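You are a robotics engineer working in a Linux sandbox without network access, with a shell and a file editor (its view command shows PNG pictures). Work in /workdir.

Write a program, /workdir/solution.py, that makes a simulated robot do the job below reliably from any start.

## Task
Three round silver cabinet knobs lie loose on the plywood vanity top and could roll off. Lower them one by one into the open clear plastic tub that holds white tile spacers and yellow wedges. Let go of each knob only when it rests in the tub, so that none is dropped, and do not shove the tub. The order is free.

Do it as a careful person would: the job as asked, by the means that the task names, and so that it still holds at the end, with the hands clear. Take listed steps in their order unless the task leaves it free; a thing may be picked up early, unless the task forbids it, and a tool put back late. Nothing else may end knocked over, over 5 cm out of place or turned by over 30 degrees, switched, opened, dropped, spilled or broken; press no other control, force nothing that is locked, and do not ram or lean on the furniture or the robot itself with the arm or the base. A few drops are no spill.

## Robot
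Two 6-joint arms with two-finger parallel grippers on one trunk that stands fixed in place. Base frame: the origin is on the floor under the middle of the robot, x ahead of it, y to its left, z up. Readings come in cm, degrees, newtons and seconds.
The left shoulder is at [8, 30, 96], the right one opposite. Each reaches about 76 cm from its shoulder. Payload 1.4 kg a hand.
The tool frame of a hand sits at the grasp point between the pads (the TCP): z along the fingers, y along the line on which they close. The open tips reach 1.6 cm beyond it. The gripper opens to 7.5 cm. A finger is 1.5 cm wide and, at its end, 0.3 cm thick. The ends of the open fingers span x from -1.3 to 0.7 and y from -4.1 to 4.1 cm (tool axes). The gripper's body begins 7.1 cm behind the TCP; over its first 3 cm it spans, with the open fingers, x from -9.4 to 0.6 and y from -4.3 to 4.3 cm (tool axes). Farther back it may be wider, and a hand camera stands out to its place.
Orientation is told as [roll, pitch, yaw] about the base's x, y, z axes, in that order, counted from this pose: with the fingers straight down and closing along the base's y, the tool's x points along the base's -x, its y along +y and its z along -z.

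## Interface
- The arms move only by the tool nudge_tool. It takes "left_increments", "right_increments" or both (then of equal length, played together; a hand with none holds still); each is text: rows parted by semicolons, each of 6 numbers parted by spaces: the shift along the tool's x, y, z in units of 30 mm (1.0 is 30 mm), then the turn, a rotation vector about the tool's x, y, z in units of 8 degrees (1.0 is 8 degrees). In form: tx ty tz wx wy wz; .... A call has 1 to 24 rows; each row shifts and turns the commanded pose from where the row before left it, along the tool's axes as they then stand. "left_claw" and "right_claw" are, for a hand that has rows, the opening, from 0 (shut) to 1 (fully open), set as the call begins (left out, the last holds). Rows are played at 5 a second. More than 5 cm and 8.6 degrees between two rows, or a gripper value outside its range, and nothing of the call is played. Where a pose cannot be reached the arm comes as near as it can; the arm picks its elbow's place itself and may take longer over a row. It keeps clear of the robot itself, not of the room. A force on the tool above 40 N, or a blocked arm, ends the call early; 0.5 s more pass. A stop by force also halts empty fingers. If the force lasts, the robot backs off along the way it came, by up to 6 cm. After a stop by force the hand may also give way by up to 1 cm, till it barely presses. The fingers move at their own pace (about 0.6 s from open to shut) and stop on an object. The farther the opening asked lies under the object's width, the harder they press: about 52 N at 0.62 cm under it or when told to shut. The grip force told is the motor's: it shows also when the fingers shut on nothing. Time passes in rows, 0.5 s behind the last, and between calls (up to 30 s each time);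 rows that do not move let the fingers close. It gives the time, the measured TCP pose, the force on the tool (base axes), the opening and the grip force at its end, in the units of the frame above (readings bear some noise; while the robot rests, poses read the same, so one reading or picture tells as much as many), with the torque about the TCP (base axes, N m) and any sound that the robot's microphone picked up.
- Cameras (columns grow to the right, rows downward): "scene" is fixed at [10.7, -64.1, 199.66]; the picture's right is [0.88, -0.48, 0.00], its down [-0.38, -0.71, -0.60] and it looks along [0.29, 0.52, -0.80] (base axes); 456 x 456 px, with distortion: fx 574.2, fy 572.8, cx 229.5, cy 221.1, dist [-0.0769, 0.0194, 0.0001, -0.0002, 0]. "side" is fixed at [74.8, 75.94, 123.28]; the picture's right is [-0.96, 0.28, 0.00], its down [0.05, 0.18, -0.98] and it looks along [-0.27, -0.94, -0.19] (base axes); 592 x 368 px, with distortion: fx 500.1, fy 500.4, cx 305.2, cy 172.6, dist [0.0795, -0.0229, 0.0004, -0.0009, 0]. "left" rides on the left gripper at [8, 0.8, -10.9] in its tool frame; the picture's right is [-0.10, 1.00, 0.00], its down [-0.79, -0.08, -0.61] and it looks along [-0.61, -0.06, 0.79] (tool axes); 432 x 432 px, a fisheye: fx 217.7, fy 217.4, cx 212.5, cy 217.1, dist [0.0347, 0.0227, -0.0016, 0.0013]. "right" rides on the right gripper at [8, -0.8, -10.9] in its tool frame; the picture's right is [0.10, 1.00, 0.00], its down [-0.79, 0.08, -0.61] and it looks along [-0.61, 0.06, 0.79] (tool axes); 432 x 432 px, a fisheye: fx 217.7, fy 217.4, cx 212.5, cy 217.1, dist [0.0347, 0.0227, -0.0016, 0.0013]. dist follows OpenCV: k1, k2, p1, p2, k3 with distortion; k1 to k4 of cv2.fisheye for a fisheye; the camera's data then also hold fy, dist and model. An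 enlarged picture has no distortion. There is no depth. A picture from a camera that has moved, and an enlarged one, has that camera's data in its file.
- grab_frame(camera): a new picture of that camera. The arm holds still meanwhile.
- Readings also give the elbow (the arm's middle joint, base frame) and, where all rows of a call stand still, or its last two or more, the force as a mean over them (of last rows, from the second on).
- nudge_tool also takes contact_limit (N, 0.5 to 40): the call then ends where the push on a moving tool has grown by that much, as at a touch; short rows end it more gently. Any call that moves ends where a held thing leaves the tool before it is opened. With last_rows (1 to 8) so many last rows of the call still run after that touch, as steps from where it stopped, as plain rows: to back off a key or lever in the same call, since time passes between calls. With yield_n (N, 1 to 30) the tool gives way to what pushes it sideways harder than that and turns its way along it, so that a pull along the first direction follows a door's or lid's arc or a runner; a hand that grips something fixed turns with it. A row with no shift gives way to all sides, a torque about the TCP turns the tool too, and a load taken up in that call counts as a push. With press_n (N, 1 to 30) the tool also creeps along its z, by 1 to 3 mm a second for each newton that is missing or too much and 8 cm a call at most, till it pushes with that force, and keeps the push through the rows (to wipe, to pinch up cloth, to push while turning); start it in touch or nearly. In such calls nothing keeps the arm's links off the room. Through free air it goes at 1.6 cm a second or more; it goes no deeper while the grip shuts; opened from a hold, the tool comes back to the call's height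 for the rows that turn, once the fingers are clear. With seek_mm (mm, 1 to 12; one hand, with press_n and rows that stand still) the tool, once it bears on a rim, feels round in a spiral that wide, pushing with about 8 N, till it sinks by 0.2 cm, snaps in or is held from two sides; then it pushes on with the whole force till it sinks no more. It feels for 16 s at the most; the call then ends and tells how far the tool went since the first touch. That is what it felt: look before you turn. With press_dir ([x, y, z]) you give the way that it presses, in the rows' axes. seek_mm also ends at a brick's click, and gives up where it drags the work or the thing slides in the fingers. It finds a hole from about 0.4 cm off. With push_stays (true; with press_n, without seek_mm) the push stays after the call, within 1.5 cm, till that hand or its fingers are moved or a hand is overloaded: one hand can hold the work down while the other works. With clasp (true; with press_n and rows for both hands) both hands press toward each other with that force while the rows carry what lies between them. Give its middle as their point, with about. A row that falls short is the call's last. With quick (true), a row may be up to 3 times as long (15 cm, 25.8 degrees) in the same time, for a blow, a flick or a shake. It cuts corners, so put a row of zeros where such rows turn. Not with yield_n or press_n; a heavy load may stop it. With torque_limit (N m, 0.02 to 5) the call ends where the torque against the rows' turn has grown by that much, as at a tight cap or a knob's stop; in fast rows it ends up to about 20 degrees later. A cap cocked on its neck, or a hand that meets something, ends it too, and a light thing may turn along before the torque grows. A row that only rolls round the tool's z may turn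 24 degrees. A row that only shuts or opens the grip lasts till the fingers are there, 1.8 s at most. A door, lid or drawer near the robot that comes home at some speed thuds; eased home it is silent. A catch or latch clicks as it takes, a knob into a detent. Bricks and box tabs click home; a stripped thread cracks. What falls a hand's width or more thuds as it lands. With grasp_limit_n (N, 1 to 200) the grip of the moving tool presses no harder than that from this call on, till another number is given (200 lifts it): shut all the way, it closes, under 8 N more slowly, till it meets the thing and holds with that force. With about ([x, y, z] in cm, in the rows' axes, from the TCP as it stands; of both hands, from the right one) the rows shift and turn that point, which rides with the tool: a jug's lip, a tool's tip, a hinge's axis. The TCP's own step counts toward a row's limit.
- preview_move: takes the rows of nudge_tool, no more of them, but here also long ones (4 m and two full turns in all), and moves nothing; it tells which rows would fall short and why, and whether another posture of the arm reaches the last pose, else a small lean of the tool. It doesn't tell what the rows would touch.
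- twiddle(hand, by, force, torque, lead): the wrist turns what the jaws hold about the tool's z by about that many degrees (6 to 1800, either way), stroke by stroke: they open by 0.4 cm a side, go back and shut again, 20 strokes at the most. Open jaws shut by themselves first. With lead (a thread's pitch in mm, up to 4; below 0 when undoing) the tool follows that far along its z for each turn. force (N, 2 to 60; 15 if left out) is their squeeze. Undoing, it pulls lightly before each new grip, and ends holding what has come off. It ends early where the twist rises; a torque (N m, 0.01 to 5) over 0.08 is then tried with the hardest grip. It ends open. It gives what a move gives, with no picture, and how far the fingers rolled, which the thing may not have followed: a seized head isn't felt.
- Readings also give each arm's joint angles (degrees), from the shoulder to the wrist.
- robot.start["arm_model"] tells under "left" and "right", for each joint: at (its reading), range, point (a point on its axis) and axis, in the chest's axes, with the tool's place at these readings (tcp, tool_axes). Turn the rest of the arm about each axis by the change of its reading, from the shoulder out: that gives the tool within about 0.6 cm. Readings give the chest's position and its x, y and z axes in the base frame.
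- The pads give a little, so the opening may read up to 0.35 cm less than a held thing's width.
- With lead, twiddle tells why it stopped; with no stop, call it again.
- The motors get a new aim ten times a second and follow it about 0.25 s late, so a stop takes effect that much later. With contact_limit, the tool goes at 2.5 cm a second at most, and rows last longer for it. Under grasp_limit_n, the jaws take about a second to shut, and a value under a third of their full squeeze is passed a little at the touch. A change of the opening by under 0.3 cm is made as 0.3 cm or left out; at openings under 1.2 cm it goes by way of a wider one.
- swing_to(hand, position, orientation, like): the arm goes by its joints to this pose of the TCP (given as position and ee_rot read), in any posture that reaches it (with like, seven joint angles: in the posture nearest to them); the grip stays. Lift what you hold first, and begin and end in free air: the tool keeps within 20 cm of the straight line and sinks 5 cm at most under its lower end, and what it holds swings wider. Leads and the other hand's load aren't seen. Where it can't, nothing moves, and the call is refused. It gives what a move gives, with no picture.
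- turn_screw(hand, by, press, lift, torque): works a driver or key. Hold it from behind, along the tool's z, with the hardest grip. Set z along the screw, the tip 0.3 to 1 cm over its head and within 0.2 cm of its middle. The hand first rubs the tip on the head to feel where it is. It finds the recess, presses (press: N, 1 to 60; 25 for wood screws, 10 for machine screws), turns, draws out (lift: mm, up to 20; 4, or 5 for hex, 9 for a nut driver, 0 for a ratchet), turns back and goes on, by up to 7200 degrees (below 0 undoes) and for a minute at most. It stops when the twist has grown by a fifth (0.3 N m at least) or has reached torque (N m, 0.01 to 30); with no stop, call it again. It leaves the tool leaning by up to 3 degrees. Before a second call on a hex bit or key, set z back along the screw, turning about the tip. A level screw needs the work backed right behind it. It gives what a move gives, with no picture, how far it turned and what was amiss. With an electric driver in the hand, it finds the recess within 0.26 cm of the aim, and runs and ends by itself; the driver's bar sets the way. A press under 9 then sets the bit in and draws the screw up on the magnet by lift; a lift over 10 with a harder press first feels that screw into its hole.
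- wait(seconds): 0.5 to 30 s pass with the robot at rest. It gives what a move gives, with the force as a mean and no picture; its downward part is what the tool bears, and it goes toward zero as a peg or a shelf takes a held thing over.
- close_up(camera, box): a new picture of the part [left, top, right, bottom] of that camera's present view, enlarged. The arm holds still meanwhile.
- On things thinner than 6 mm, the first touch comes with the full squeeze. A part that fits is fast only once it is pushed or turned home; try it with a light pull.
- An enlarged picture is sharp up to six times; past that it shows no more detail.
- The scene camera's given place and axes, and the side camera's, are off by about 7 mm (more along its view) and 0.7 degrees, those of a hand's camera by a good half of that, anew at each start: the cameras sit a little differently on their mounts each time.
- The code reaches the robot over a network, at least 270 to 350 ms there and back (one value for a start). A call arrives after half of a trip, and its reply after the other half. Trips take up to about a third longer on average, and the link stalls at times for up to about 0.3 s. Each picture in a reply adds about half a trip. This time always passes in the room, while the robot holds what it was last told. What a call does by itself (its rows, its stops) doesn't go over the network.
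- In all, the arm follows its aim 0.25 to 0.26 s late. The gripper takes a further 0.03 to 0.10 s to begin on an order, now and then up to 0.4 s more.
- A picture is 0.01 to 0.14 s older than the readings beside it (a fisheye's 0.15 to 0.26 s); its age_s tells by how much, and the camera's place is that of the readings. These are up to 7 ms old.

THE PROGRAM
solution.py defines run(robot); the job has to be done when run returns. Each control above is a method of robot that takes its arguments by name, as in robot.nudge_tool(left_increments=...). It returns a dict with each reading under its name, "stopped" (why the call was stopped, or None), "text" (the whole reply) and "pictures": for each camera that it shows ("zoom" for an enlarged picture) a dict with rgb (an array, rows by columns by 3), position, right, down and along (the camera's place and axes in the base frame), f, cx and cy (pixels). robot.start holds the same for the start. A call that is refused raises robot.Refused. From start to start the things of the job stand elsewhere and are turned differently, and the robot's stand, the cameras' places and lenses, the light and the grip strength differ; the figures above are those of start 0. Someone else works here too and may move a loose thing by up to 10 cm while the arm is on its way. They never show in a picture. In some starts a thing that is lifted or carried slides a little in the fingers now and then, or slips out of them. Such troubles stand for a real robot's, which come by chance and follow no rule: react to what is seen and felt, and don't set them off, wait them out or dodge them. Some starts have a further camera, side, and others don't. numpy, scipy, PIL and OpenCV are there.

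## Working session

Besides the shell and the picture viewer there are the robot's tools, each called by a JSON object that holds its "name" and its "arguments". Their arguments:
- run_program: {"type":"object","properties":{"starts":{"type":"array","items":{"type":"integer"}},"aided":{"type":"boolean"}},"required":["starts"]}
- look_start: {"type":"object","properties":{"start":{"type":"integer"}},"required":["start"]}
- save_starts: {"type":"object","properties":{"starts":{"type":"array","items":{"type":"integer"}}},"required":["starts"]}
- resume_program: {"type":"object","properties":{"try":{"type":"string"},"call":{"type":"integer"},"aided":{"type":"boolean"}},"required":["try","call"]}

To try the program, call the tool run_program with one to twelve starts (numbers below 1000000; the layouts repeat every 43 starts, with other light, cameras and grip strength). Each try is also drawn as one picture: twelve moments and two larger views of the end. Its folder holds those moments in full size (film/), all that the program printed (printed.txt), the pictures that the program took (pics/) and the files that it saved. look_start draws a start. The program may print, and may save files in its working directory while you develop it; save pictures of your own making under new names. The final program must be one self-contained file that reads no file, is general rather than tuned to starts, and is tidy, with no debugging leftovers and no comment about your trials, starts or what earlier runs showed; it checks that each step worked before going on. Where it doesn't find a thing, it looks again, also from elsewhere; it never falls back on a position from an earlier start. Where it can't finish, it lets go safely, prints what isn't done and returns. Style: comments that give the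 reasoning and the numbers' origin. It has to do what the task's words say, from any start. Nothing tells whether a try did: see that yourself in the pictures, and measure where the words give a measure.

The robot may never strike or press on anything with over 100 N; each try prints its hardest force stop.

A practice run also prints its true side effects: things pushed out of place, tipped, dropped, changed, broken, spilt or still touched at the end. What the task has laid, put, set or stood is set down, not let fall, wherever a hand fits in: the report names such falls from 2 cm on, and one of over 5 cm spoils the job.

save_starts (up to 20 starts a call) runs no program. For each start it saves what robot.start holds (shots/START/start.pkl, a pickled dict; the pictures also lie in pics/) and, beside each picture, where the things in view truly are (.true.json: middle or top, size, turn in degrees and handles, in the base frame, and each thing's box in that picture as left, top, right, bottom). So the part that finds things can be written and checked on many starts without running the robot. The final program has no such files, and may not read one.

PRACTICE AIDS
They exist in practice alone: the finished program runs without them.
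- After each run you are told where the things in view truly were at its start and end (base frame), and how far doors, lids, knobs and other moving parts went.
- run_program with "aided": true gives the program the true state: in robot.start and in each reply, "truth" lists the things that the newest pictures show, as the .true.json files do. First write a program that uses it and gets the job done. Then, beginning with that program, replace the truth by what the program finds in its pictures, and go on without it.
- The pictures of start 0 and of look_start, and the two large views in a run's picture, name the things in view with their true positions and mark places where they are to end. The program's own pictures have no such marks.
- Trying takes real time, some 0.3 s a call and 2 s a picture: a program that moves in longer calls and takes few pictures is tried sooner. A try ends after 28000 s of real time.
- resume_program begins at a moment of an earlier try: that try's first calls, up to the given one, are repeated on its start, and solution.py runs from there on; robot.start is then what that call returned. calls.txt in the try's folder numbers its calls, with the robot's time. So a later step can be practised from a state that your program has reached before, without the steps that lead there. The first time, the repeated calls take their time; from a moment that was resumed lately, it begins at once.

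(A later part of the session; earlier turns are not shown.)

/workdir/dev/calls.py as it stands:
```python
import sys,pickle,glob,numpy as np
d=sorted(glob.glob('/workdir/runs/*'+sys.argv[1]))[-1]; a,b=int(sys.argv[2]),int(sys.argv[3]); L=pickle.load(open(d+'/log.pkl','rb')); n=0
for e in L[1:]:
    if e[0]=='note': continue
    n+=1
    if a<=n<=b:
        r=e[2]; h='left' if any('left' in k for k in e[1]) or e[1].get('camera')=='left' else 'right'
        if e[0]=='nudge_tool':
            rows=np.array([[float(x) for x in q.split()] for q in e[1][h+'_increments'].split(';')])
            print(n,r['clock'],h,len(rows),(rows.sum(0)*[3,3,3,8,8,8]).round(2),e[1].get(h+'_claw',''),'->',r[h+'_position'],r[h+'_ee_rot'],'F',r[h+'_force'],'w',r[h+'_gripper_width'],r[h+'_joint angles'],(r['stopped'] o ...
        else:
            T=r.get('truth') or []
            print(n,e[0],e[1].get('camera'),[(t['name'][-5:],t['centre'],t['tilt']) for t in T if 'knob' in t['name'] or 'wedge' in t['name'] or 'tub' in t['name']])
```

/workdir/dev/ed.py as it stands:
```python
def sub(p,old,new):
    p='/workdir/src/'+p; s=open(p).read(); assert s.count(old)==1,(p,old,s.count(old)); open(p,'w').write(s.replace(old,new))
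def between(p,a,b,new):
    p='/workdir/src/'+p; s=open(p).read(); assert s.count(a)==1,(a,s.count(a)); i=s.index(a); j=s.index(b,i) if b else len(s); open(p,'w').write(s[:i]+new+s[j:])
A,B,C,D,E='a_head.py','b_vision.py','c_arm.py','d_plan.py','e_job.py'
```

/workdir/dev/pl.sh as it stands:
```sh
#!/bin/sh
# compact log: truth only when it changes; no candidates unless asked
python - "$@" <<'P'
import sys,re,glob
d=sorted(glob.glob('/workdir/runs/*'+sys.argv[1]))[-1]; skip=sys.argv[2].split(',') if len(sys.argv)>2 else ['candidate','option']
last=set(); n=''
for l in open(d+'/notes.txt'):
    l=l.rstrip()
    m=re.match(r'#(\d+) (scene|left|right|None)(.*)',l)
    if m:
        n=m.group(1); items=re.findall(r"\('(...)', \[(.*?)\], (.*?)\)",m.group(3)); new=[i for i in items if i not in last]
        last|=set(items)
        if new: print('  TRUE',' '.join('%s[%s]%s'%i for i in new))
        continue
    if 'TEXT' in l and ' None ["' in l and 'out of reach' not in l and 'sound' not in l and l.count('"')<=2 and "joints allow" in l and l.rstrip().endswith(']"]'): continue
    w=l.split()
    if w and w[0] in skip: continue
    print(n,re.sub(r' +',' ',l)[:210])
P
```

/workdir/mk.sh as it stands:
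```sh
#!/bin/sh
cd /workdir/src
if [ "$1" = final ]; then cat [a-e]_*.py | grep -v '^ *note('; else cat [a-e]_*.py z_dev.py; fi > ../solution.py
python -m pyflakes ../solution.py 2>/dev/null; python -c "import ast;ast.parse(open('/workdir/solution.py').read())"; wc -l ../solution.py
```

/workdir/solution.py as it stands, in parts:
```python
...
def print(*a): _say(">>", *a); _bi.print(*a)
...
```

```bash
cd /workdir && dev/pl.sh 075_start1032 option,lower,ways,candidate | head -130 | tail -62; python dev/calls.py 075_start1032 128 150 | cut -c1-260
```

```text
94  learnt [1.17 1.49 0.22] [-0.78 0.82 0.7 ]
95  sight left <[55.68 -7.41 89.59] yaw-0 ax[-0. 0.2]> 0.60 <[56.03 -7.48 95.98] h-70 t51.6>
95  pick left <[55.69 -7.43 89.6 ] h-74 t47.5> 0.72 0
97  sight left <[55.66 -7.43 89.64] yaw-0 ax[0. 0.3]> 0.53 <[55.97 -7.58 93.43] h-71 t50.1>
99  sight left <[55.69 -7.38 89.67] yaw-0 ax[-0. 0.1]> 0.48 <[55.71 -7.46 91.24] h-73 t48.3>
103  sight left <[55.84 -7.3 89.59] yaw-0 ax[0.2 0.3]> 0.47 <[55.68 -7.38 89.72] h-74 t47.5>
103  rim [-0.17 0.17 -0.2 ] [-0.17 -0.04 0.14] [-0.14 -0.06 -0.77]
103  shut 2.91
103  shut 2.85
  TRUE cab[54.0, -8.8, 91.0]1
107  held [-0.1 0.01 -0.33] 0.27 0.28 2.85
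107  drop [0. 2.4 2.88] <[70.14 5.81 92.74] h-11 t53.5> <[ 70.06 5.84 100.66] h-12 t60.2> 1.24
107  via left <[ 59.98 1.84 109.66] h-12 t60.2>
107  via left <[ 62.22 7.41 100.66] h-12 t60.2>
  TRUE cab[60.0, 5.9, 101.4]14
112  held [-0.03 0.03 -0.4 ] 0.78 0.40 2.85
113  tub sight <[67.91 6.66 88.92] yaw-96 ax[ 1.7 -1.6]> 0.72 <[67.5 6.12 89.6 ] yaw-96 ax[ 0. -0.]> <[ 62.07 7.4 100.11] h-12 t59.5> 1.50
113  learnt [0.5 1.2 0.67] [-0.46 -0.06 0.13]
113  drop [-0.75 -0.8 3.05] <[67.03 6.86 92.79] h-11 t47.5> <[ 66.95 6.89 100.54] h-12 t54.4> 0.25
113  via left <[ 66.95 6.89 100.54] h-12 t54.4>
  TRUE cab[65.6, 5.4, 102.0]7
116  tub sight <[67.37 6.48 89.7 ] yaw-95 ax[ 0.3 -0.3]> 0.74 <[67.5 6.12 89.6 ] yaw-96 ax[ 0. -0.]> <[ 66.98 6.84 101.13] h-12 t54.9> 0.56
116  learnt [0.58 0.88 0.57] [-0.36 -0.32 0.01]
116  drop [-0.75 -0.8 3.05] <[67.02 6.85 92.79] h-11 t47.5> <[ 66.95 6.88 100.54] h-12 t54.4> 0.21
  TRUE cab[65.6, 5.8, 98.7]4
119  tub sight <[67.4 6.09 89.61] yaw-95 ax[ 0.5 -0. ]> 0.75 <[67.5 6.12 89.6 ] yaw-95 ax[ 0. -0.]> <[66.92 6.97 97.68] h-12 t51.7> 0.00
119  learnt [0.61 0.91 0.56] [-0.4 -0.71 0.06]
  TRUE cab[65.7, 5.8, 96.9]2
121  tub sight <[67.47 6.05 89.61] yaw-95 ax[ 0.3 -0. ]> 0.73 <[67.5 6.12 89.6 ] yaw-95 ax[ 0. -0.]> <[67.01 6.91 95.89] h-11 t50.2> 0.00
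121  learnt [0.61 0.98 0.54] [-0.41 -0.92 0.08]
122  held [-0.05 0.02 -0.36] 0.36 0.37 2.85
122  eased [67.25 6.93 92.85] [-0.21 0.09 -0.39] 0.00
122  opened [67.16 6.97 93.17] [-0.07 0.03 0.09]
  TRUE cab[66.1, 5.7, 93.7]7
134  stowed <[67.03 6.99 92.73] yaw64 ax[-0. 0.5]> <[66.91 6.86 92.58] yaw0 ax[ 5. -1.7]> 0.55
135  look 0
135  via left <[ 62.24 8.77 105.09] h-12 t54.5>
135  via left <[18. 50.78 96.1 ] h60 t5.0>
142  box <[ 54.5 -17. 89.6] yaw80 ax[0. 0.]> 0.37
143  tub scene <[67.49 6.13 89.6 ] yaw-94 ax[ 0. -0.]> 0.56
143  stayed 32.75 0.00
149  task <[55.24 20. 89.6 ] yaw-0 ax[ 0. -0.]> left None [0.75 3.2 3.03] 0 69.26
149  task <[49.25 -8.89 89.6 ] yaw-0 ax[ 0. -0.]> left None [-3. 2.4 3.26] 1 67.56
149  pick left <[55.17 20.02 89.6 ] h-11 t40.0> 2.50 0
149  pick left <[55.17 20.02 89.6 ] h-11 t40.0> 2.50 0
149  via left <[55.59 19.93 95.6 ] h-11 t47.1>
152  sight left <[54.99 19.79 89.56] yaw0 ax[-0.3 0.4]> 0.62 <[55.27 20.14 95.69] h-11 t47.1>
152  learnt [0.89 1.16 0.58] [-0.58 -0.6 0.26]
153  sight left <[55.23 20. 89.6 ] yaw-0 ax[-0.2 0.1]> 0.61 <[55.55 20.32 95.73] h-11 t46.8>
153  pick left <[55.14 20.02 89.6 ] h-11 t40.0> 2.50 0
159  sight left <[55.2 20.06 89.71] yaw0 ax[0.1 0.1]> 0.60 <[55.3 19.97 93.08] h-11 t44.2>
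161  sight left <[55.24 20.13 89.55] yaw0 ax[0.2 0.1]> 0.60 <[55.28 20.02 91.64] h-11 t42.8>
165  sight left <[55.23 20.22 89.6 ] yaw0 ax[-0.1 0.2]> 0.52 <[55.19 20.11 89.74] h-11 t40.5>
165  rim [-0.18 0.12 -0.19] [ 0.03 -0.13 0.14] [-0.13 0. -0.5 ]
165  shut 3.06
165  shut 3.03
  TRUE cab[54.0, 18.8, 92.4]2
170  held [-0.15 0.01 -0.23] 0.64 0.44 3.03
170  drop [0.75 3.2 3.03] <[70.89 5. 93.2 ] h-11 t59.5> <[ 70.77 5.05 100.98] h-12 t66.0> 0.02
170  via left <[ 60.58 14.07 102.98] h-12 t66.0>
170  via left <[ 62.93 6.62 100.98] h-12 t66.0>
170 #172 TEXT 277.2 stopped in row 4 (left hand): the held thing left the tool; the commanded pose is now the measured one ['stopped in row 4 (left hand): the held thing left the tool; the commanded pose is now the
128 210.0 left 1 [ 0.15  0.    0.13 -0.03  0.18  0.03]  -> [65.79, 6.17, 94.15] [0.1, -47.1, -11.3] F [0.9, -0.5, 1.7] w 2.85 [23.5, 62.5, 0.0, 28.5, 42.7, 99.0, 8.4] 
129 211.1 left 1 [ 0.15  0.    0.13 -0.03  0.18  0.03]  -> [65.73, 6.15, 93.97] [0.2, -46.9, -11.4] F [2.7, -0.4, 0.8] w 2.85 [23.5, 62.4, 0.0, 28.9, 42.4, 99.0, 8.4] 
130 212.1 left 1 [ 0.15  0.    0.13 -0.03  0.18  0.03]  -> [65.95, 6.09, 93.91] [0.0, -47.4, -11.3] F [-4.9, 1.9, -0.7] w 2.85 [23.5, 62.4, 0.0, 29.4, 41.5, 99.0, 8.4] 
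131 213.7 left 1 [-0.59 -0.01 -0.53  0.1  -0.71 -0.11] 0.5066666666666666 -> [65.86, 6.13, 94.23] [0.1, -47.3, -11.3] F [-4.0, 2.2, -0.8] w 3.84 [23.5, 62.6, 0.0, 28.1, 42.6, 99.0, 8.4] 
132 216.4 left 8 [-5.3  -0.05 -4.79  0.4  -6.57 -0.78]  -> [65.58, 6.13, 100.76] [-1.9, -53.3, -9.7] F [11.9, -5.0, 3.3] w 3.84 [23.6, 55.5, 0.0, 30.4, 41.4, 99.3, 8.4] 
133 close_up left [(' knob', [54.1, 18.9, 90.8], 0), ('c tub', [66.5, 4.9, 93.5], 0), (' knob', [47.9, -10.6, 90.9], 0), (' knob', [66.1, 5.7, 93.7], 7), ('wedge', [64.1, 4.7, 92.2], 0), ('wedge', [66.5, 4.9, 92.2], 0), ('wedge', [68.9, 5.1, 92.2], 0), ('wedge
134 close_up left [(' knob', [54.1, 18.9, 90.8], 0), ('c tub', [66.5, 4.9, 93.5], 0), (' knob', [47.9, -10.6, 90.9], 0), (' knob', [66.1, 5.7, 93.7], 7), ('wedge', [64.1, 4.7, 92.2], 0), ('wedge', [66.5, 4.9, 92.2], 0), ('wedge', [68.9, 5.1, 92.2], 0), ('wedge
135 close_up scene [(' knob', [54.1, 18.9, 90.8], 0), ('c tub', [66.5, 4.9, 93.5], 0), (' knob', [47.9, -10.6, 90.9], 0), (' knob', [66.1, 5.7, 93.7], 7), ('wedge', [64.1, 4.7, 92.2], 0), ('wedge', [66.5, 4.9, 92.2], 0), ('wedge', [68.9, 5.1, 92.2], 0), ('wedg
136 220.6 left 1 [-0.54  0.01 -0.55  0.12 -0.84 -0.24]  -> [65.45, 6.23, 101.06] [-2.1, -53.6, -9.6] F [0.1, 0.1, -2.2] w 3.84 [23.6, 54.1, 0.0, 32.5, 40.3, 99.2, 8.4] 
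137 222.6 left 4 [-1.15  0.65 -7.05  0.06 -0.12  0.03]  -> [61.08, 7.98, 106.94] [-2.5, -54.7, -9.3] F [5.7, -2.3, 1.1] w 3.84 [23.8, 38.6, 0.0, 47.2, 40.1, 99.3, 8.4] 
138 223.8 left 2 [ 0.66 -0.04  0.3  -0.11  0.7   0.12]  -> [60.7, 8.05, 105.73] [-1.8, -53.4, -9.9] F [-1.3, 0.9, -0.5] w 3.84 [23.9, 37.7, 0.0, 50.6, 38.9, 99.4, 8.4] 
139 229.1 left 22 [ 16.88  52.42 -12.58 -37.45  40.25 -62.78]  -> [17.85, 49.98, 98.0] [-0.8, -6.8, 60.6] F [-1.6, -5.4, -3.7] w 3.84 [-59.9, -5.4, 0.0, 109.0, 69.6, 89.3, 0.6] 
140 230.3 left 2 [-0.08  0.28  0.64  0.03  1.68 -0.01]  -> [17.56, 50.24, 97.4] [-0.7, -5.2, 60.2] F [0.7, -1.1, -0.4] w 3.84 [-60.7, -3.6, 0.0, 108.8, 69.7, 89.3, -0.5] 
141 grab_frame scene [(' knob', [54.1, 18.9, 90.8], 0), ('c tub', [66.5, 4.9, 93.5], 0), (' knob', [47.9, -10.6, 90.9], 0), (' knob', [66.1, 5.7, 93.7], 7)]
142 close_up scene [(' knob', [54.1, 18.9, 90.8], 0), ('c tub', [66.5, 4.9, 93.5], 0), (' knob', [47.9, -10.6, 90.9], 0), (' knob', [66.1, 5.7, 93.7], 7)]
143 close_up scene [(' knob', [54.1, 18.9, 90.8], 0), ('c tub', [66.5, 4.9, 93.5], 0), (' knob', [47.9, -10.6, 90.9], 0), (' knob', [66.1, 5.7, 93.7], 7)]
144 close_up scene [(' knob', [54.1, 18.9, 90.8], 0), ('c tub', [66.5, 4.9, 93.5], 0), (' knob', [47.9, -10.6, 90.9], 0), (' knob', [66.1, 5.7, 93.7], 7)]
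145 close_up scene [(' knob', [54.1, 18.9, 90.8], 0), ('c tub', [66.5, 4.9, 93.5], 0), (' knob', [47.9, -10.6, 90.9], 0), (' knob', [66.1, 5.7, 93.7], 7)]
146 close_up scene [(' knob', [54.1, 18.9, 90.8], 0), ('c tub', [66.5, 4.9, 93.5], 0), (' knob', [47.9, -10.6, 90.9], 0), (' knob', [66.1, 5.7, 93.7], 7)]
147 close_up scene [(' knob', [54.1, 18.9, 90.8], 0), ('c tub', [66.5, 4.9, 93.5], 0), (' knob', [47.9, -10.6, 90.9], 0), (' knob', [66.1, 5.7, 93.7], 7)]
148 close_up scene [(' knob', [54.1, 18.9, 90.8], 0), ('c tub', [66.5, 4.9, 93.5], 0), (' knob', [47.9, -10.6, 90.9], 0), (' knob', [66.1, 5.7, 93.7], 7)]
149 close_up scene [(' knob', [54.1, 18.9, 90.8], 0), ('c tub', [66.5, 4.9, 93.5], 0), (' knob', [47.9, -10.6, 90.9], 0), (' knob', [66.1, 5.7, 93.7], 7)]
150 243.4 left 1 [0. 0. 0. 0. 0. 0.] 0.6133333333333333 -> [17.52, 50.25, 97.36] [-0.8, -4.8, 60.3] F [-0.1, -3.1, -2.6] w 4.56 [-60.8, -3.4, 0.0, 108.7, 69.9, 89.2, -0.5] 
```

```bash
cd /workdir/dev && python - <<'E'
from ed import *
between(E,'''        for knob in self.room.loose:
            print(f"Not done: a knob is still''','''
    # Moving''','''        for knob in self.room.loose:
            surely = "may still be" if knob in self.hidden else "is still"
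            print(f"Not done: a knob {surely} on the vanity, at x {knob.at[0]:.0f}, y {knob.at[1]:.0f}.")
        if self.room.tub is None:
            print("Not done: the tub was not found.")
        elif self.missing or any(knob in self.hidden for knob in self.room.loose):
            print("Not done: a knob is not accounted for. If it slipped, it may lie in the tub.")
''')
E
cd /workdir && ./mk.sh final; awk 'length>120 {print FILENAME": "FNR": "length}' solution.py; grep -n "note\|FORCED\|_LOG" solution.py; diff final_v9.py solution.py; python -c "import solution"; rm -rf src_v10; cp -r src src_v10; cp solution.py final_v10.py
```

```text
1749 ../solution.py
1213c1213
< STALL = 1.6  # friction alone holds the hand up to 1 cm above its command
---
> STALL = (1.6, 3.0)  # in free air the hand hangs up to 1 cm above its command, seldom 2; more means a support
1284c1284,1285
<             print(f"Not done: a knob is still on the vanity, at x {knob.at[0]:.0f}, y {knob.at[1]:.0f}.")
---
>             surely = "may still be" if knob in self.hidden else "is still"
>             print(f"Not done: a knob {surely} on the vanity, at x {knob.at[0]:.0f}, y {knob.at[1]:.0f}.")
1287,1288c1288,1289
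<         elif self.missing:
<             print("Not done: a knob is neither set down nor on the vanity. If it slipped, it may lie in the tub.")
---
>         elif self.missing or any(knob in self.hidden for knob in self.room.loose):
>             print("Not done: a knob is not accounted for. If it slipped, it may lie in the tub.")
1622c1623
<         leads = []
---
>         leads, free_lag = [], 0.0
1628a1630,1632
>             if gap > 1:  # the lag that the hand has well above the floor is no sign of a touch
>                 free_lag = -arm.lead[2]
>             stalled = -arm.lead[2] > np.clip(free_lag + 0.7, *STALL)
1630c1634
<             if bend @ ahead > CREEP * np.interp(gap, [-0.2, 0.6], [0.4, 1.6]) or arm.lead[2] < -STALL:
---
>             if stalled or bend @ ahead > CREEP * np.interp(gap, [-0.2, 0.6], [0.4, 1.6]):
1638c1642,1645
<         self.descend(arm, TOP)
---
>         # As the joints change direction their friction can feel like a touch; a true one is felt again.
>         for _ in range(4):
>             if self.descend(arm, TOP) < 0.7:
>                 break
```

{"name": "run_program", "arguments": {"starts": [1040,1043,1046,1049,1052,1055,1058,1061,1066,1070,1073,1076]}}

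```text
start 1040: the program ran to its end; ended at 307 s after 194 calls; force stops 0; side effects: none; picture: runs/076_start1040/film.png
truly, at the start (base frame, cm): cabinet knob middle [43.8, 33.9, 90.8], turned -117.0 degrees; clear plastic tub middle [59.7, 6.2, 93.5], turned 47.0 degrees; cabinet knob middle [44.2, -4.3, 90.8], turned 9.0 degrees; cabinet knob middle [41.9, 10.3, 90.8], turned 125.0 degrees; construction screw middle [45.9, -14.5, 90.4], turned -88.0 degrees; construction screw middle [45.9, -14.5, 91.2], turned 92.0 degrees; construction screw middle [45.9, -14.5, 92.0], turned -88.0 degrees; construction screw middle [45.9, -14.5, 92.8], turned 91.0 degrees; construction screw middle [47.0, -15.1, 90.4], turned 92.0 degrees; construction screw middle [47.0, -15.1, 91.2], turned -88.0 degrees; construction screw middle [45.9, -14.5, 93.6], turned -88.0 degrees; construction screw middle [47.0, -15.1, 92.0], turned 92.0 degrees; construction screw middle [47.0, -15.1, 92.8], turned -88.0 degrees; construction screw middle [47.0, -15.1, 93.6], turned 91.0 degrees; bit holder middle [48.6, -16.5, 94.7], turned -88.0 degrees; construction screw middle [48.0, -14.4, 92.8], turned 92.0 degrees
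truly, at the end (base frame, cm): cabinet knob middle [62.2, 3.7, 93.7], turned 173.0 degrees; clear plastic tub middle [59.7, 6.2, 93.5], turned 47.0 degrees; cabinet knob middle [57.8, 6.8, 93.6], turned 24.0 degrees; cabinet knob middle [61.8, 8.2, 93.9], turned 104.0 degrees; construction screw middle [45.9, -14.5, 93.6], turned -88.0 degrees; bit holder middle [48.6, -16.5, 94.7], turned -88.0 degrees; construction screw middle [45.9, -14.5, 92.8], turned 91.0 degrees; construction screw middle [45.9, -14.5, 92.0], turned -88.0 degrees; construction screw middle [47.0, -15.1, 93.6], turned 91.0 degrees; construction screw middle [47.0, -15.1, 92.8], turned -88.0 degrees; construction screw middle [45.9, -14.5, 91.2], turned 92.0 degrees; construction screw middle [47.0, -15.1, 92.0], turned 92.0 degrees; construction screw middle [45.9, -14.5, 90.4], turned -88.0 degrees; construction screw middle [47.0, -15.1, 91.2], turned -88.0 degrees; construction screw middle [47.0, -15.1, 90.4], turned 92.0 degrees
truly, parts that move: screw box lid turns from 0 (shut) to 168 (open) degrees: -0 at the start, -0 to -0 on the way, -0 at the end; left chest top drawer slides from 0 (shut) to 412 (open) mm: 0 at the start, 0 to 0 on the way, 0 at the end
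Setback: the knob is not where it was.
3 of 3 knobs were set down in the tub.

start 1043: the program ran to its end; ended at 277 s after 187 calls; force stops 0; side effects: none; picture: runs/076_start1043/film.png
truly, at the start (base frame, cm): cabinet knob middle [38.9, 11.8, 90.8], turned 74.0 degrees; clear plastic tub middle [56.5, 0.7, 93.5], turned -90.0 degrees; cabinet knob middle [42.5, -9.8, 90.8], turned 99.0 degrees; cabinet knob middle [45.6, 6.8, 90.8], turned -155.0 degrees; construction screw middle [40.9, -19.5, 90.4], turned -88.0 degrees; construction screw middle [40.9, -19.5, 91.2], turned 92.0 degrees; construction screw middle [42.0, -20.1, 90.4], turned 92.0 degrees; construction screw middle [40.9, -19.5, 92.0], turned -88.0 degrees; construction screw middle [42.0, -20.1, 91.2], turned -88.0 degrees; construction screw middle [42.0, -20.1, 92.0], turned 92.0 degrees; construction screw middle [40.9, -19.5, 92.8], turned 91.0 degrees; construction screw middle [42.0, -20.1, 92.8], turned -88.0 degrees; construction screw middle [40.9, -19.5, 93.6], turned -88.0 degrees; construction screw middle [42.0, -20.1, 93.6], turned 91.0 degrees; bit holder middle [43.6, -21.5, 94.7], turned -88.0 degrees; construction screw middle [43.0, -19.4, 90.4], turned -89.0 degrees
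truly, at the end (base frame, cm): cabinet knob middle [56.3, -2.3, 93.9], turned 35.0 degrees; clear plastic tub middle [56.5, 0.7, 93.5], turned -90.0 degrees; cabinet knob middle [59.8, 0.8, 93.7], turned 178.0 degrees; cabinet knob middle [55.8, 1.5, 93.7], turned -138.0 degrees; bit holder middle [43.6, -21.5, 94.7], turned -88.0 degrees; construction screw middle [40.9, -19.5, 93.6], turned -88.0 degrees; construction screw middle [40.9, -19.5, 92.8], turned 91.0 degrees; construction screw middle [42.0, -20.1, 93.6], turned 91.0 degrees; construction screw middle [40.9, -19.5, 92.0], turned -88.0 degrees; construction screw middle [42.0, -20.1, 92.8], turned -88.0 degrees; construction screw middle [40.9, -19.5, 90.4], turned -88.0 degrees; screw box middle [43.5, -19.7, 98.0], turned -88.0 degrees; construction screw middle [43.0, -19.4, 93.6], turned -89.0 degrees; construction screw middle [43.0, -19.4, 92.8], turned 92.0 degrees; construction screw middle [43.0, -19.4, 92.0], turned -88.0 degrees; construction screw middle [44.0, -20.0, 93.6], turned 92.0 degrees
truly, parts that move: screw box lid turns from 0 (shut) to 168 (open) degrees: -0 at the start, -0 to -0 on the way, -0 at the end
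3 of 3 knobs were set down in the tub.

start 1046: the program ran to its end; ended at 363 s after 246 calls; force stops 0; side effects: none; picture: runs/076_start1046/film.png
truly, at the start (base frame, cm): cabinet knob middle [60.3, 14.8, 90.8], turned -42.0 degrees; clear plastic tub middle [62.8, -15.2, 93.5], turned -5.0 degrees; cabinet knob middle [48.2, 1.2, 90.8], turned 7.0 degrees; cabinet knob middle [47.1, 8.2, 90.8], turned 46.0 degrees; construction screw middle [45.9, -24.5, 90.4], turned -88.0 degrees; construction screw middle [45.9, -24.5, 91.2], turned 92.0 degrees; construction screw middle [45.9, -24.5, 92.0], turned -88.0 degrees; construction screw middle [45.9, -24.5, 92.8], turned 91.0 degrees; construction screw middle [47.0, -25.1, 90.4], turned 92.0 degrees; construction screw middle [45.9, -24.5, 93.6], turned -88.0 degrees; construction screw middle [47.0, -25.1, 91.2], turned -88.0 degrees; construction screw middle [47.0, -25.1, 92.0], turned 92.0 degrees; construction screw middle [47.0, -25.1, 92.8], turned -88.0 degrees; construction screw middle [47.0, -25.1, 93.6], turned 91.0 degrees; construction screw middle [48.0, -24.4, 90.4], turned -89.0 degrees; construction screw middle [48.0, -24.4, 91.2], turned 92.0 degrees
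truly, at the end (base frame, cm): cabinet knob middle [65.0, -15.6, 93.8], turned -97.0 degrees; clear plastic tub middle [62.8, -15.2, 93.5], turned -5.0 degrees; cabinet knob middle [62.8, -18.6, 93.7], turned -42.0 degrees; cabinet knob middle [63.3, -12.2, 93.6], turned 10.0 degrees; construction screw middle [45.9, -24.5, 93.6], turned -88.0 degrees; construction screw middle [45.9, -24.5, 92.8], turned 91.0 degrees; construction screw middle [45.9, -24.5, 92.0], turned -88.0 degrees; construction screw middle [45.9, -24.5, 91.2], turned 92.0 degrees; construction screw middle [47.0, -25.1, 93.6], turned 91.0 degrees; construction screw middle [47.0, -25.1, 92.8], turned -88.0 degrees; construction screw middle [45.9, -24.5, 90.4], turned -88.0 degrees; bit holder middle [48.6, -26.5, 94.7], turned -88.0 degrees; construction screw middle [47.0, -25.1, 92.0], turned 92.0 degrees; construction screw middle [47.0, -25.1, 91.2], turned -88.0 degrees; construction screw middle [47.0, -25.1, 90.4], turned 92.0 degrees; screw box middle [48.5, -24.7, 98.0], turned -88.0 degrees
truly, parts that move: left chest top drawer slides from 0 (shut) to 412 (open) mm: 0 at the start, 0 to 0 on the way, 0 at the end; screw box lid turns from 0 (shut) to 168 (open) degrees: -0 at the start, -0 to -0 on the way, -0 at the end
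3 of 3 knobs were set down in the tub.

start 1049: the program ran to its end; ended at 260 s after 168 calls; force stops 0; side effects: none; picture: runs/076_start1049/film.png
truly, at the start (base frame, cm): cabinet knob middle [55.5, 14.7, 90.8], turned -26.0 degrees; clear plastic tub middle [59.9, -7.0, 93.5], turned 130.0 degrees; cabinet knob middle [44.3, 3.2, 90.8], turned 154.0 degrees; cabinet knob middle [42.9, -2.7, 90.8], turned -118.0 degrees; construction screw middle [45.9, -24.5, 90.4], turned -88.0 degrees; construction screw middle [45.9, -24.5, 91.2], turned 92.0 degrees; construction screw middle [45.9, -24.5, 92.0], turned -88.0 degrees; construction screw middle [45.9, -24.5, 92.8], turned 91.0 degrees; construction screw middle [47.0, -25.1, 90.4], turned 92.0 degrees; construction screw middle [45.9, -24.5, 93.6], turned -88.0 degrees; construction screw middle [47.0, -25.1, 91.2], turned -88.0 degrees; construction screw middle [47.0, -25.1, 92.0], turned 92.0 degrees; construction screw middle [47.0, -25.1, 92.8], turned -88.0 degrees; construction screw middle [47.0, -25.1, 93.6], turned 91.0 degrees; construction screw middle [48.0, -24.4, 90.4], turned -89.0 degrees; construction screw middle [48.0, -24.4, 91.2], turned 92.0 degrees
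truly, at the end (base frame, cm): cabinet knob middle [58.9, -12.3, 93.5], turned -68.0 degrees; clear plastic tub middle [59.9, -7.0, 93.5], turned 130.0 degrees; cabinet knob middle [60.1, -6.1, 93.6], turned 153.0 degrees; cabinet knob middle [64.7, -4.4, 93.5], turned -117.0 degrees; construction screw middle [45.9, -24.5, 93.6], turned -88.0 degrees; construction screw middle [45.9, -24.5, 92.8], turned 91.0 degrees; construction screw middle [45.9, -24.5, 92.0], turned -88.0 degrees; construction screw middle [45.9, -24.5, 91.2], turned 92.0 degrees; construction screw middle [47.0, -25.1, 93.6], turned 91.0 degrees; construction screw middle [45.9, -24.5, 90.4], turned -88.0 degrees; construction screw middle [47.0, -25.1, 92.8], turned -88.0 degrees; construction screw middle [47.0, -25.1, 92.0], turned 92.0 degrees; bit holder middle [48.6, -26.5, 94.7], turned -88.0 degrees; construction screw middle [47.0, -25.1, 91.2], turned -88.0 degrees; construction screw middle [47.0, -25.1, 90.4], turned 92.0 degrees; construction screw middle [48.0, -24.4, 93.6], turned -89.0 degrees
truly, parts that move: left chest top drawer slides from 0 (shut) to 412 (open) mm: 0 at the start, 0 to 0 on the way, 0 at the end; screw box lid turns from 0 (shut) to 168 (open) degrees: -0 at the start, -0 to -0 on the way, -0 at the end
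3 of 3 knobs were set down in the tub.

start 1052: the program ran to its end; ended at 263 s after 166 calls; force stops 0; side effects: none; picture: runs/076_start1052/film.png
truly, at the start (base frame, cm): cabinet knob middle [55.7, 21.9, 90.8], turned 16.0 degrees; clear plastic tub middle [61.3, 6.7, 93.5], turned 20.0 degrees; cabinet knob middle [48.2, 6.7, 90.8], turned -96.0 degrees; cabinet knob middle [41.9, 13.8, 90.8], turned 108.0 degrees; construction screw middle [45.9, -14.5, 90.4], turned -88.0 degrees; construction screw middle [45.9, -14.5, 91.2], turned 92.0 degrees; construction screw middle [45.9, -14.5, 92.0], turned -88.0 degrees; construction screw middle [45.9, -14.5, 92.8], turned 91.0 degrees; construction screw middle [47.0, -15.1, 90.4], turned 92.0 degrees; construction screw middle [47.0, -15.1, 91.2], turned -88.0 degrees; construction screw middle [45.9, -14.5, 93.6], turned -88.0 degrees; construction screw middle [47.0, -15.1, 92.0], turned 92.0 degrees; construction screw middle [47.0, -15.1, 92.8], turned -88.0 degrees; construction screw middle [47.0, -15.1, 93.6], turned 91.0 degrees; bit holder middle [48.6, -16.5, 94.7], turned -88.0 degrees; construction screw middle [48.0, -14.4, 90.4], turned -89.0 degrees
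truly, at the end (base frame, cm): cabinet knob middle [60.6, 6.2, 93.4], turned -51.0 degrees; clear plastic tub middle [61.3, 6.7, 93.5], turned 20.0 degrees; cabinet knob middle [62.7, 2.4, 93.6], turned -153.0 degrees; cabinet knob middle [64.5, 7.9, 93.9], turned 129.0 degrees
3 of 3 knobs were set down in the tub.

start 1055: the program ran to its end; ended at 458 s after 273 calls; force stops 0; side effects: none; picture: runs/076_start1055/film.png
truly, at the start (base frame, cm): cabinet knob middle [54.9, 16.5, 90.8], turned -24.0 degrees; clear plastic tub middle [56.3, 0.3, 93.5], turned -99.0 degrees; cabinet knob middle [48.3, -14.7, 90.8], turned -126.0 degrees; cabinet knob middle [38.9, 7.8, 90.8], turned -172.0 degrees; construction screw middle [40.9, -24.5, 90.4], turned -88.0 degrees; construction screw middle [40.9, -24.5, 91.2], turned 92.0 degrees; construction screw middle [40.9, -24.5, 92.0], turned -88.0 degrees; construction screw middle [42.0, -25.1, 90.4], turned 92.0 degrees; construction screw middle [40.9, -24.5, 92.8], turned 91.0 degrees; construction screw middle [42.0, -25.1, 91.2], turned -88.0 degrees; construction screw middle [42.0, -25.1, 92.0], turned 92.0 degrees; construction screw middle [40.9, -24.5, 93.6], turned -88.0 degrees; construction screw middle [42.0, -25.1, 92.8], turned -88.0 degrees; construction screw middle [42.0, -25.1, 93.6], turned 91.0 degrees; bit holder middle [43.6, -26.5, 94.7], turned -88.0 degrees; construction screw middle [43.0, -24.4, 92.0], turned -88.0 degrees
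truly, at the end (base frame, cm): cabinet knob middle [55.9, -2.7, 93.9], turned -91.0 degrees; clear plastic tub middle [56.4, 0.3, 93.5], turned -99.0 degrees; cabinet knob middle [59.5, -0.4, 93.7], turned -130.0 degrees; cabinet knob middle [55.1, 1.2, 93.5], turned 120.0 degrees; construction screw middle [40.9, -24.5, 93.6], turned -88.0 degrees; bit holder middle [43.6, -26.5, 94.7], turned -88.0 degrees; construction screw middle [40.9, -24.5, 92.0], turned -88.0 degrees; construction screw middle [42.0, -25.1, 93.6], turned 91.0 degrees; construction screw middle [40.9, -24.5, 91.2], turned 92.0 degrees; construction screw middle [42.0, -25.1, 92.8], turned -88.0 degrees; construction screw middle [42.0, -25.1, 92.0], turned 92.0 degrees; construction screw middle [42.0, -25.1, 91.2], turned -88.0 degrees; screw box middle [43.5, -24.7, 98.0], turned -88.0 degrees; construction screw middle [43.0, -24.4, 93.6], turned -89.0 degrees; construction screw middle [43.0, -24.4, 92.0], turned -88.0 degrees; construction screw middle [44.0, -25.0, 93.6], turned 92.0 degrees
truly, parts that move: screw box lid turns from 0 (shut) to 168 (open) degrees: -0 at the start, -0 to -0 on the way, -0 at the end
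Setback: the knob is not where it was.
Setback: a knob slipped out of the fingers.
3 of 3 knobs were set down in the tub.

start 1058: the program ran to its end; ended at 294 s after 188 calls; force stops 0; side effects: none; picture: runs/076_start1058/film.png
truly, at the start (base frame, cm): cabinet knob middle [46.4, 17.6, 90.8], turned -91.0 degrees; clear plastic tub middle [60.3, -2.2, 93.5], turned 3.0 degrees; cabinet knob middle [44.4, -3.3, 90.8], turned 138.0 degrees; cabinet knob middle [41.4, 6.1, 90.8], turned 133.0 degrees; construction screw middle [45.9, -24.5, 90.4], turned -88.0 degrees; construction screw middle [45.9, -24.5, 91.2], turned 92.0 degrees; construction screw middle [45.9, -24.5, 92.0], turned -88.0 degrees; construction screw middle [45.9, -24.5, 92.8], turned 91.0 degrees; construction screw middle [47.0, -25.1, 90.4], turned 92.0 degrees; construction screw middle [45.9, -24.5, 93.6], turned -88.0 degrees; construction screw middle [47.0, -25.1, 91.2], turned -88.0 degrees; construction screw middle [47.0, -25.1, 92.0], turned 92.0 degrees; construction screw middle [47.0, -25.1, 92.8], turned -88.0 degrees; construction screw middle [47.0, -25.1, 93.6], turned 91.0 degrees; construction screw middle [48.0, -24.4, 90.4], turned -89.0 degrees; construction screw middle [48.0, -24.4, 91.2], turned 92.0 degrees
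truly, at the end (base frame, cm): cabinet knob middle [61.2, -4.8, 93.5], turned -160.0 degrees; clear plastic tub middle [60.3, -2.2, 93.5], turned 3.0 degrees; cabinet knob middle [60.4, 0.1, 93.5], turned 115.0 degrees; cabinet knob middle [63.4, -2.3, 93.9], turned 104.0 degrees; construction screw middle [45.9, -24.5, 93.6], turned -88.0 degrees; construction screw middle [45.9, -24.5, 92.8], turned 91.0 degrees; construction screw middle [45.9, -24.5, 92.0], turned -88.0 degrees; construction screw middle [45.9, -24.5, 91.2], turned 92.0 degrees; construction screw middle [47.0, -25.1, 93.6], turned 91.0 degrees; construction screw middle [45.9, -24.5, 90.4], turned -88.0 degrees; construction screw middle [47.0, -25.1, 92.8], turned -88.0 degrees; construction screw middle [47.0, -25.1, 92.0], turned 92.0 degrees; bit holder middle [48.6, -26.5, 94.7], turned -88.0 degrees; construction screw middle [47.0, -25.1, 91.2], turned -88.0 degrees; construction screw middle [47.0, -25.1, 90.4], turned 92.0 degrees; screw box middle [48.5, -24.7, 98.0], turned -88.0 degrees
truly, parts that move: screw box lid turns from 0 (shut) to 168 (open) degrees: -0 at the start, -0 to -0 on the way, -0 at the end
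Setback: the fingers did not close squarely on the knob.
3 of 3 knobs were set down in the tub.

start 1061: the program ran to its end; ended at 525 s after 366 calls; force stops 0; side effects: none; picture: runs/076_start1061/film.png
truly, at the start (base frame, cm): cabinet knob middle [57.4, 16.8, 90.8], turned 33.0 degrees; clear plastic tub middle [65.8, -8.6, 93.5], turned 113.0 degrees; cabinet knob middle [49.2, -4.0, 90.8], turned -160.0 degrees; cabinet knob middle [51.4, 9.7, 90.8], turned 96.0 degrees; construction screw middle [50.9, -24.5, 92.0], turned -88.0 degrees; construction screw middle [50.9, -24.5, 92.8], turned 91.0 degrees; construction screw middle [50.9, -24.5, 93.6], turned -88.0 degrees; construction screw middle [52.0, -25.1, 92.8], turned -88.0 degrees; construction screw middle [52.0, -25.1, 93.6], turned 91.0 degrees; construction screw middle [53.0, -24.4, 92.0], turned -88.0 degrees; construction screw middle [53.0, -24.4, 93.6], turned -89.0 degrees; bit holder middle [53.6, -26.5, 94.7], turned -88.0 degrees; construction screw middle [54.0, -25.0, 92.8], turned -88.0 degrees; construction screw middle [54.0, -25.0, 93.6], turned 92.0 degrees; screw box middle [53.5, -24.7, 98.0], turned -88.0 degrees; construction screw middle [55.0, -24.3, 90.4], turned -88.0 degrees
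truly, at the end (base frame, cm): cabinet knob middle [65.8, -9.7, 93.6], turned -5.0 degrees; clear plastic tub middle [65.8, -8.6, 93.5], turned 113.0 degrees; cabinet knob middle [68.8, -7.4, 93.7], turned -174.0 degrees; cabinet knob middle [64.4, -6.0, 93.8], turned 97.0 degrees; construction screw middle [50.9, -24.5, 93.6], turned -88.0 degrees; construction screw middle [50.9, -24.5, 92.8], turned 91.0 degrees; construction screw middle [50.9, -24.5, 92.0], turned -88.0 degrees; construction screw middle [50.9, -24.5, 91.2], turned 92.0 degrees; construction screw middle [52.0, -25.1, 93.6], turned 91.0 degrees; construction screw middle [50.9, -24.5, 90.4], turned -88.0 degrees; construction screw middle [52.0, -25.1, 92.8], turned -88.0 degrees; construction screw middle [52.0, -25.1, 92.0], turned 92.0 degrees; bit holder middle [53.6, -26.5, 94.7], turned -88.0 degrees; construction screw middle [52.0, -25.1, 91.2], turned -88.0 degrees; construction screw middle [52.0, -25.1, 90.4], turned 92.0 degrees; screw box middle [53.5, -24.7, 98.0], turned -88.0 degrees
truly, parts that move: screw box lid turns from 0 (shut) to 168 (open) degrees: -0 at the start, -0 to -0 on the way, -0 at the end; left chest top drawer slides from 0 (shut) to 412 (open) mm: 0 at the start, 0 to 0 on the way, 0 at the end
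Setback: the knob is not where it was.
Setback: the knob may have been moved.
Setback: the knob may have been moved.
3 of 3 knobs were set down in the tub.

start 1066: the program ran to its end; ended at 387 s after 249 calls; force stops 0; side effects: none; picture: runs/076_start1066/film.png
truly, at the start (base frame, cm): cabinet knob middle [56.6, 14.5, 90.8], turned -163.0 degrees; clear plastic tub middle [61.5, 0.7, 93.5], turned -90.0 degrees; cabinet knob middle [57.0, -9.8, 90.8], turned 105.0 degrees; cabinet knob middle [48.2, 10.1, 90.8], turned 10.0 degrees; construction screw middle [45.9, -19.5, 90.4], turned -88.0 degrees; construction screw middle [45.9, -19.5, 91.2], turned 92.0 degrees; construction screw middle [45.9, -19.5, 92.0], turned -88.0 degrees; construction screw middle [45.9, -19.5, 92.8], turned 91.0 degrees; construction screw middle [45.9, -19.5, 93.6], turned -88.0 degrees; construction screw middle [47.0, -20.1, 92.8], turned -88.0 degrees; construction screw middle [47.0, -20.1, 93.6], turned 91.0 degrees; bit holder middle [48.6, -21.5, 94.7], turned -88.0 degrees; construction screw middle [48.0, -19.4, 93.6], turned -89.0 degrees; construction screw middle [50.0, -19.3, 90.4], turned -88.0 degrees; screw box middle [48.5, -19.7, 98.0], turned -88.0 degrees; construction screw middle [50.0, -19.3, 93.6], turned -88.0 degrees
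truly, at the end (base frame, cm): cabinet knob middle [61.5, -2.0, 93.9], turned 164.0 degrees; clear plastic tub middle [61.5, 0.8, 93.5], turned -90.0 degrees; cabinet knob middle [63.9, 3.3, 93.8], turned 111.0 degrees; cabinet knob middle [61.0, 1.6, 93.7], turned 27.0 degrees; bit holder middle [48.6, -21.5, 94.7], turned -88.0 degrees; screw box middle [48.5, -19.7, 98.0], turned -88.0 degrees; construction screw middle [48.0, -19.4, 93.6], turned -89.0 degrees
truly, parts that move: screw box lid turns from 0 (shut) to 168 (open) degrees: -0 at the start, -0 to -0 on the way, -0 at the end
3 of 3 knobs were set down in the tub.

start 1070: the program ran to its end; ended at 489 s after 303 calls; force stops 0; side effects: none; picture: runs/076_start1070/film.png
truly, at the start (base frame, cm): cabinet knob middle [49.0, 2.7, 90.8], turned -171.0 degrees; clear plastic tub middle [61.7, 2.3, 93.5], turned 169.0 degrees; cabinet knob middle [56.1, -13.3, 90.8], turned 58.0 degrees; cabinet knob middle [42.4, 3.5, 90.8], turned -148.0 degrees; construction screw middle [45.9, -19.5, 90.4], turned -88.0 degrees; construction screw middle [45.9, -19.5, 91.2], turned 92.0 degrees; construction screw middle [45.9, -19.5, 92.0], turned -88.0 degrees; construction screw middle [45.9, -19.5, 92.8], turned 91.0 degrees; construction screw middle [47.0, -20.1, 90.4], turned 92.0 degrees; construction screw middle [45.9, -19.5, 93.6], turned -88.0 degrees; construction screw middle [47.0, -20.1, 91.2], turned -88.0 degrees; construction screw middle [47.0, -20.1, 92.0], turned 92.0 degrees; construction screw middle [47.0, -20.1, 92.8], turned -88.0 degrees; construction screw middle [47.0, -20.1, 93.6], turned 91.0 degrees; construction screw middle [48.0, -19.4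, 90.4], turned -89.0 degrees; construction screw middle [48.0, -19.4, 91.2], turned 92.0 degrees
truly, at the end (base frame, cm): cabinet knob middle [62.0, 3.0, 93.7], turned -169.0 degrees; clear plastic tub middle [61.7, 2.3, 93.5], turned 169.0 degrees; cabinet knob middle [64.5, 6.6, 93.3], turned -172.0 degrees; cabinet knob middle [64.2, -0.6, 93.9], turned -139.0 degrees; construction screw middle [45.9, -19.5, 93.6], turned -88.0 degrees; construction screw middle [45.9, -19.5, 92.8], turned 91.0 degrees; construction screw middle [45.9, -19.5, 92.0], turned -88.0 degrees; construction screw middle [47.0, -20.1, 93.6], turned 91.0 degrees; bit holder middle [48.6, -21.5, 94.7], turned -88.0 degrees; construction screw middle [47.0, -20.1, 92.8], turned -88.0 degrees; construction screw middle [45.9, -19.5, 90.4], turned -88.0 degrees; construction screw middle [47.0, -20.1, 90.4], turned 92.0 degrees; screw box middle [48.5, -19.7, 98.0], turned -88.0 degrees; construction screw middle [48.0, -19.4, 93.6], turned -89.0 degrees; construction screw middle [48.0, -19.4, 92.8], turned 92.0 degrees; construction screw middle [48.0, -19.4, 92.0], turned -88.0 degrees
truly, parts that move: screw box lid turns from 0 (shut) to 168 (open) degrees: -0 at the start, -0 to -0 on the way, -0 at the end
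Setback: a knob slipped out of the fingers.
Setback: a knob slipped out of the fingers.
Setback: the knob is not where it was.
3 of 3 knobs were set down in the tub.

start 1073: the program ran to its end; ended at 283 s after 192 calls; force stops 0; side effects: none; picture: runs/076_start1073/film.png
truly, at the start (base frame, cm): cabinet knob middle [48.1, 15.3, 90.8], turned -21.0 degrees; clear plastic tub middle [61.6, 3.9, 93.5], turned -80.0 degrees; cabinet knob middle [47.1, -4.7, 90.8], turned -27.0 degrees; cabinet knob middle [48.5, 6.4, 90.8], turned -86.0 degrees; construction screw middle [45.9, -19.5, 90.4], turned -88.0 degrees; construction screw middle [45.9, -19.5, 91.2], turned 92.0 degrees; construction screw middle [45.9, -19.5, 92.0], turned -88.0 degrees; construction screw middle [45.9, -19.5, 92.8], turned 91.0 degrees; construction screw middle [47.0, -20.1, 90.4], turned 92.0 degrees; construction screw middle [45.9, -19.5, 93.6], turned -88.0 degrees; construction screw middle [47.0, -20.1, 91.2], turned -88.0 degrees; construction screw middle [47.0, -20.1, 92.0], turned 92.0 degrees; construction screw middle [47.0, -20.1, 92.8], turned -88.0 degrees; construction screw middle [47.0, -20.1, 93.6], turned 91.0 degrees; construction screw middle [48.0, -19.4, 90.4], turned -89.0 degrees; construction screw middle [48.0, -19.4, 91.2], turned 92.0 degrees
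truly, at the end (base frame, cm): cabinet knob middle [62.0, 0.9, 93.9], turned -57.0 degrees; clear plastic tub middle [61.6, 3.9, 93.5], turned -80.0 degrees; cabinet knob middle [60.7, 4.2, 93.7], turned 42.0 degrees; cabinet knob middle [64.1, 4.3, 93.5], turned -71.0 degrees; construction screw middle [45.9, -19.5, 93.6], turned -88.0 degrees; construction screw middle [45.9, -19.5, 92.0], turned -88.0 degrees; construction screw middle [45.9, -19.5, 91.2], turned 92.0 degrees; bit holder middle [48.6, -21.5, 94.7], turned -88.0 degrees; construction screw middle [47.0, -20.1, 92.8], turned -88.0 degrees; construction screw middle [45.9, -19.5, 90.4], turned -88.0 degrees; construction screw middle [47.0, -20.1, 91.2], turned -88.0 degrees; construction screw middle [47.0, -20.1, 90.4], turned 92.0 degrees; screw box middle [48.5, -19.7, 98.0], turned -88.0 degrees; construction screw middle [48.0, -19.4, 93.6], turned -89.0 degrees; construction screw middle [48.0, -19.4, 92.0], turned -88.0 degrees; construction screw middle [49.0, -20.0, 93.6], turned 92.0 degrees
Setback: the knob is not where it was.
3 of 3 knobs were set down in the tub.

start 1076: the program ran to its end; ended at 332 s after 234 calls; force stops 0; side effects: deck spacer tipped; deck spacer tipped; deck spacer tipped; picture: runs/076_start1076/film.png
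truly, at the start (base frame, cm): cabinet knob middle [56.1, 27.4, 90.8], turned 81.0 degrees; clear plastic tub middle [61.5, 0.7, 93.5], turned -90.0 degrees; cabinet knob middle [50.3, -3.7, 90.8], turned -38.0 degrees; cabinet knob middle [47.3, 20.5, 90.8], turned 98.0 degrees; construction screw middle [45.9, -19.5, 90.4], turned -88.0 degrees; construction screw middle [45.9, -19.5, 91.2], turned 92.0 degrees; construction screw middle [45.9, -19.5, 92.0], turned -88.0 degrees; construction screw middle [45.9, -19.5, 92.8], turned 91.0 degrees; construction screw middle [47.0, -20.1, 90.4], turned 92.0 degrees; construction screw middle [45.9, -19.5, 93.6], turned -88.0 degrees; construction screw middle [47.0, -20.1, 91.2], turned -88.0 degrees; construction screw middle [47.0, -20.1, 92.0], turned 92.0 degrees; construction screw middle [47.0, -20.1, 92.8], turned -88.0 degrees; construction screw middle [47.0, -20.1, 93.6], turned 91.0 degrees; construction screw middle [48.0, -19.4, 90.4], turned -89.0 degrees; construction screw middle [48.0, -19.4, 91.2], turned 92.0 degrees
truly, at the end (base frame, cm): cabinet knob middle [65.1, 0.5, 92.3], turned 83.0 degrees; clear plastic tub middle [61.5, 0.7, 93.5], turned -90.0 degrees; cabinet knob middle [59.7, 1.2, 93.7], turned -28.0 degrees; cabinet knob middle [64.7, -2.3, 91.7], turned 100.0 degrees; construction screw middle [45.9, -19.5, 93.6], turned -88.0 degrees; construction screw middle [45.9, -19.5, 92.8], turned 91.0 degrees; construction screw middle [45.9, -19.5, 91.2], turned 92.0 degrees; construction screw middle [47.0, -20.1, 93.6], turned 91.0 degrees; construction screw middle [47.0, -20.1, 92.8], turned -88.0 degrees; construction screw middle [45.9, -19.5, 90.4], turned -88.0 degrees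; bit holder middle [48.6, -21.5, 94.7], turned -88.0 degrees; construction screw middle [47.0, -20.1, 92.0], turned 92.0 degrees; construction screw middle [47.0, -20.1, 91.2], turned -88.0 degrees; construction screw middle [47.0, -20.1, 90.4], turned 92.0 degrees; screw box middle [48.5, -19.7, 98.0], turned -88.0 degrees; construction screw middle [48.0, -19.4, 93.6], turned -89.0 degrees
truly, parts that move: screw box lid turns from 0 (shut) to 168 (open) degrees: -0 at the start, -0 to -0 on the way, -0 at the end; left chest top drawer slides from 0 (shut) to 412 (open) mm: 0 at the start, 0 to 0 on the way, 0 at the end
Setback: a knob slipped out of the fingers.
3 of 3 knobs were set down in the tub.
```

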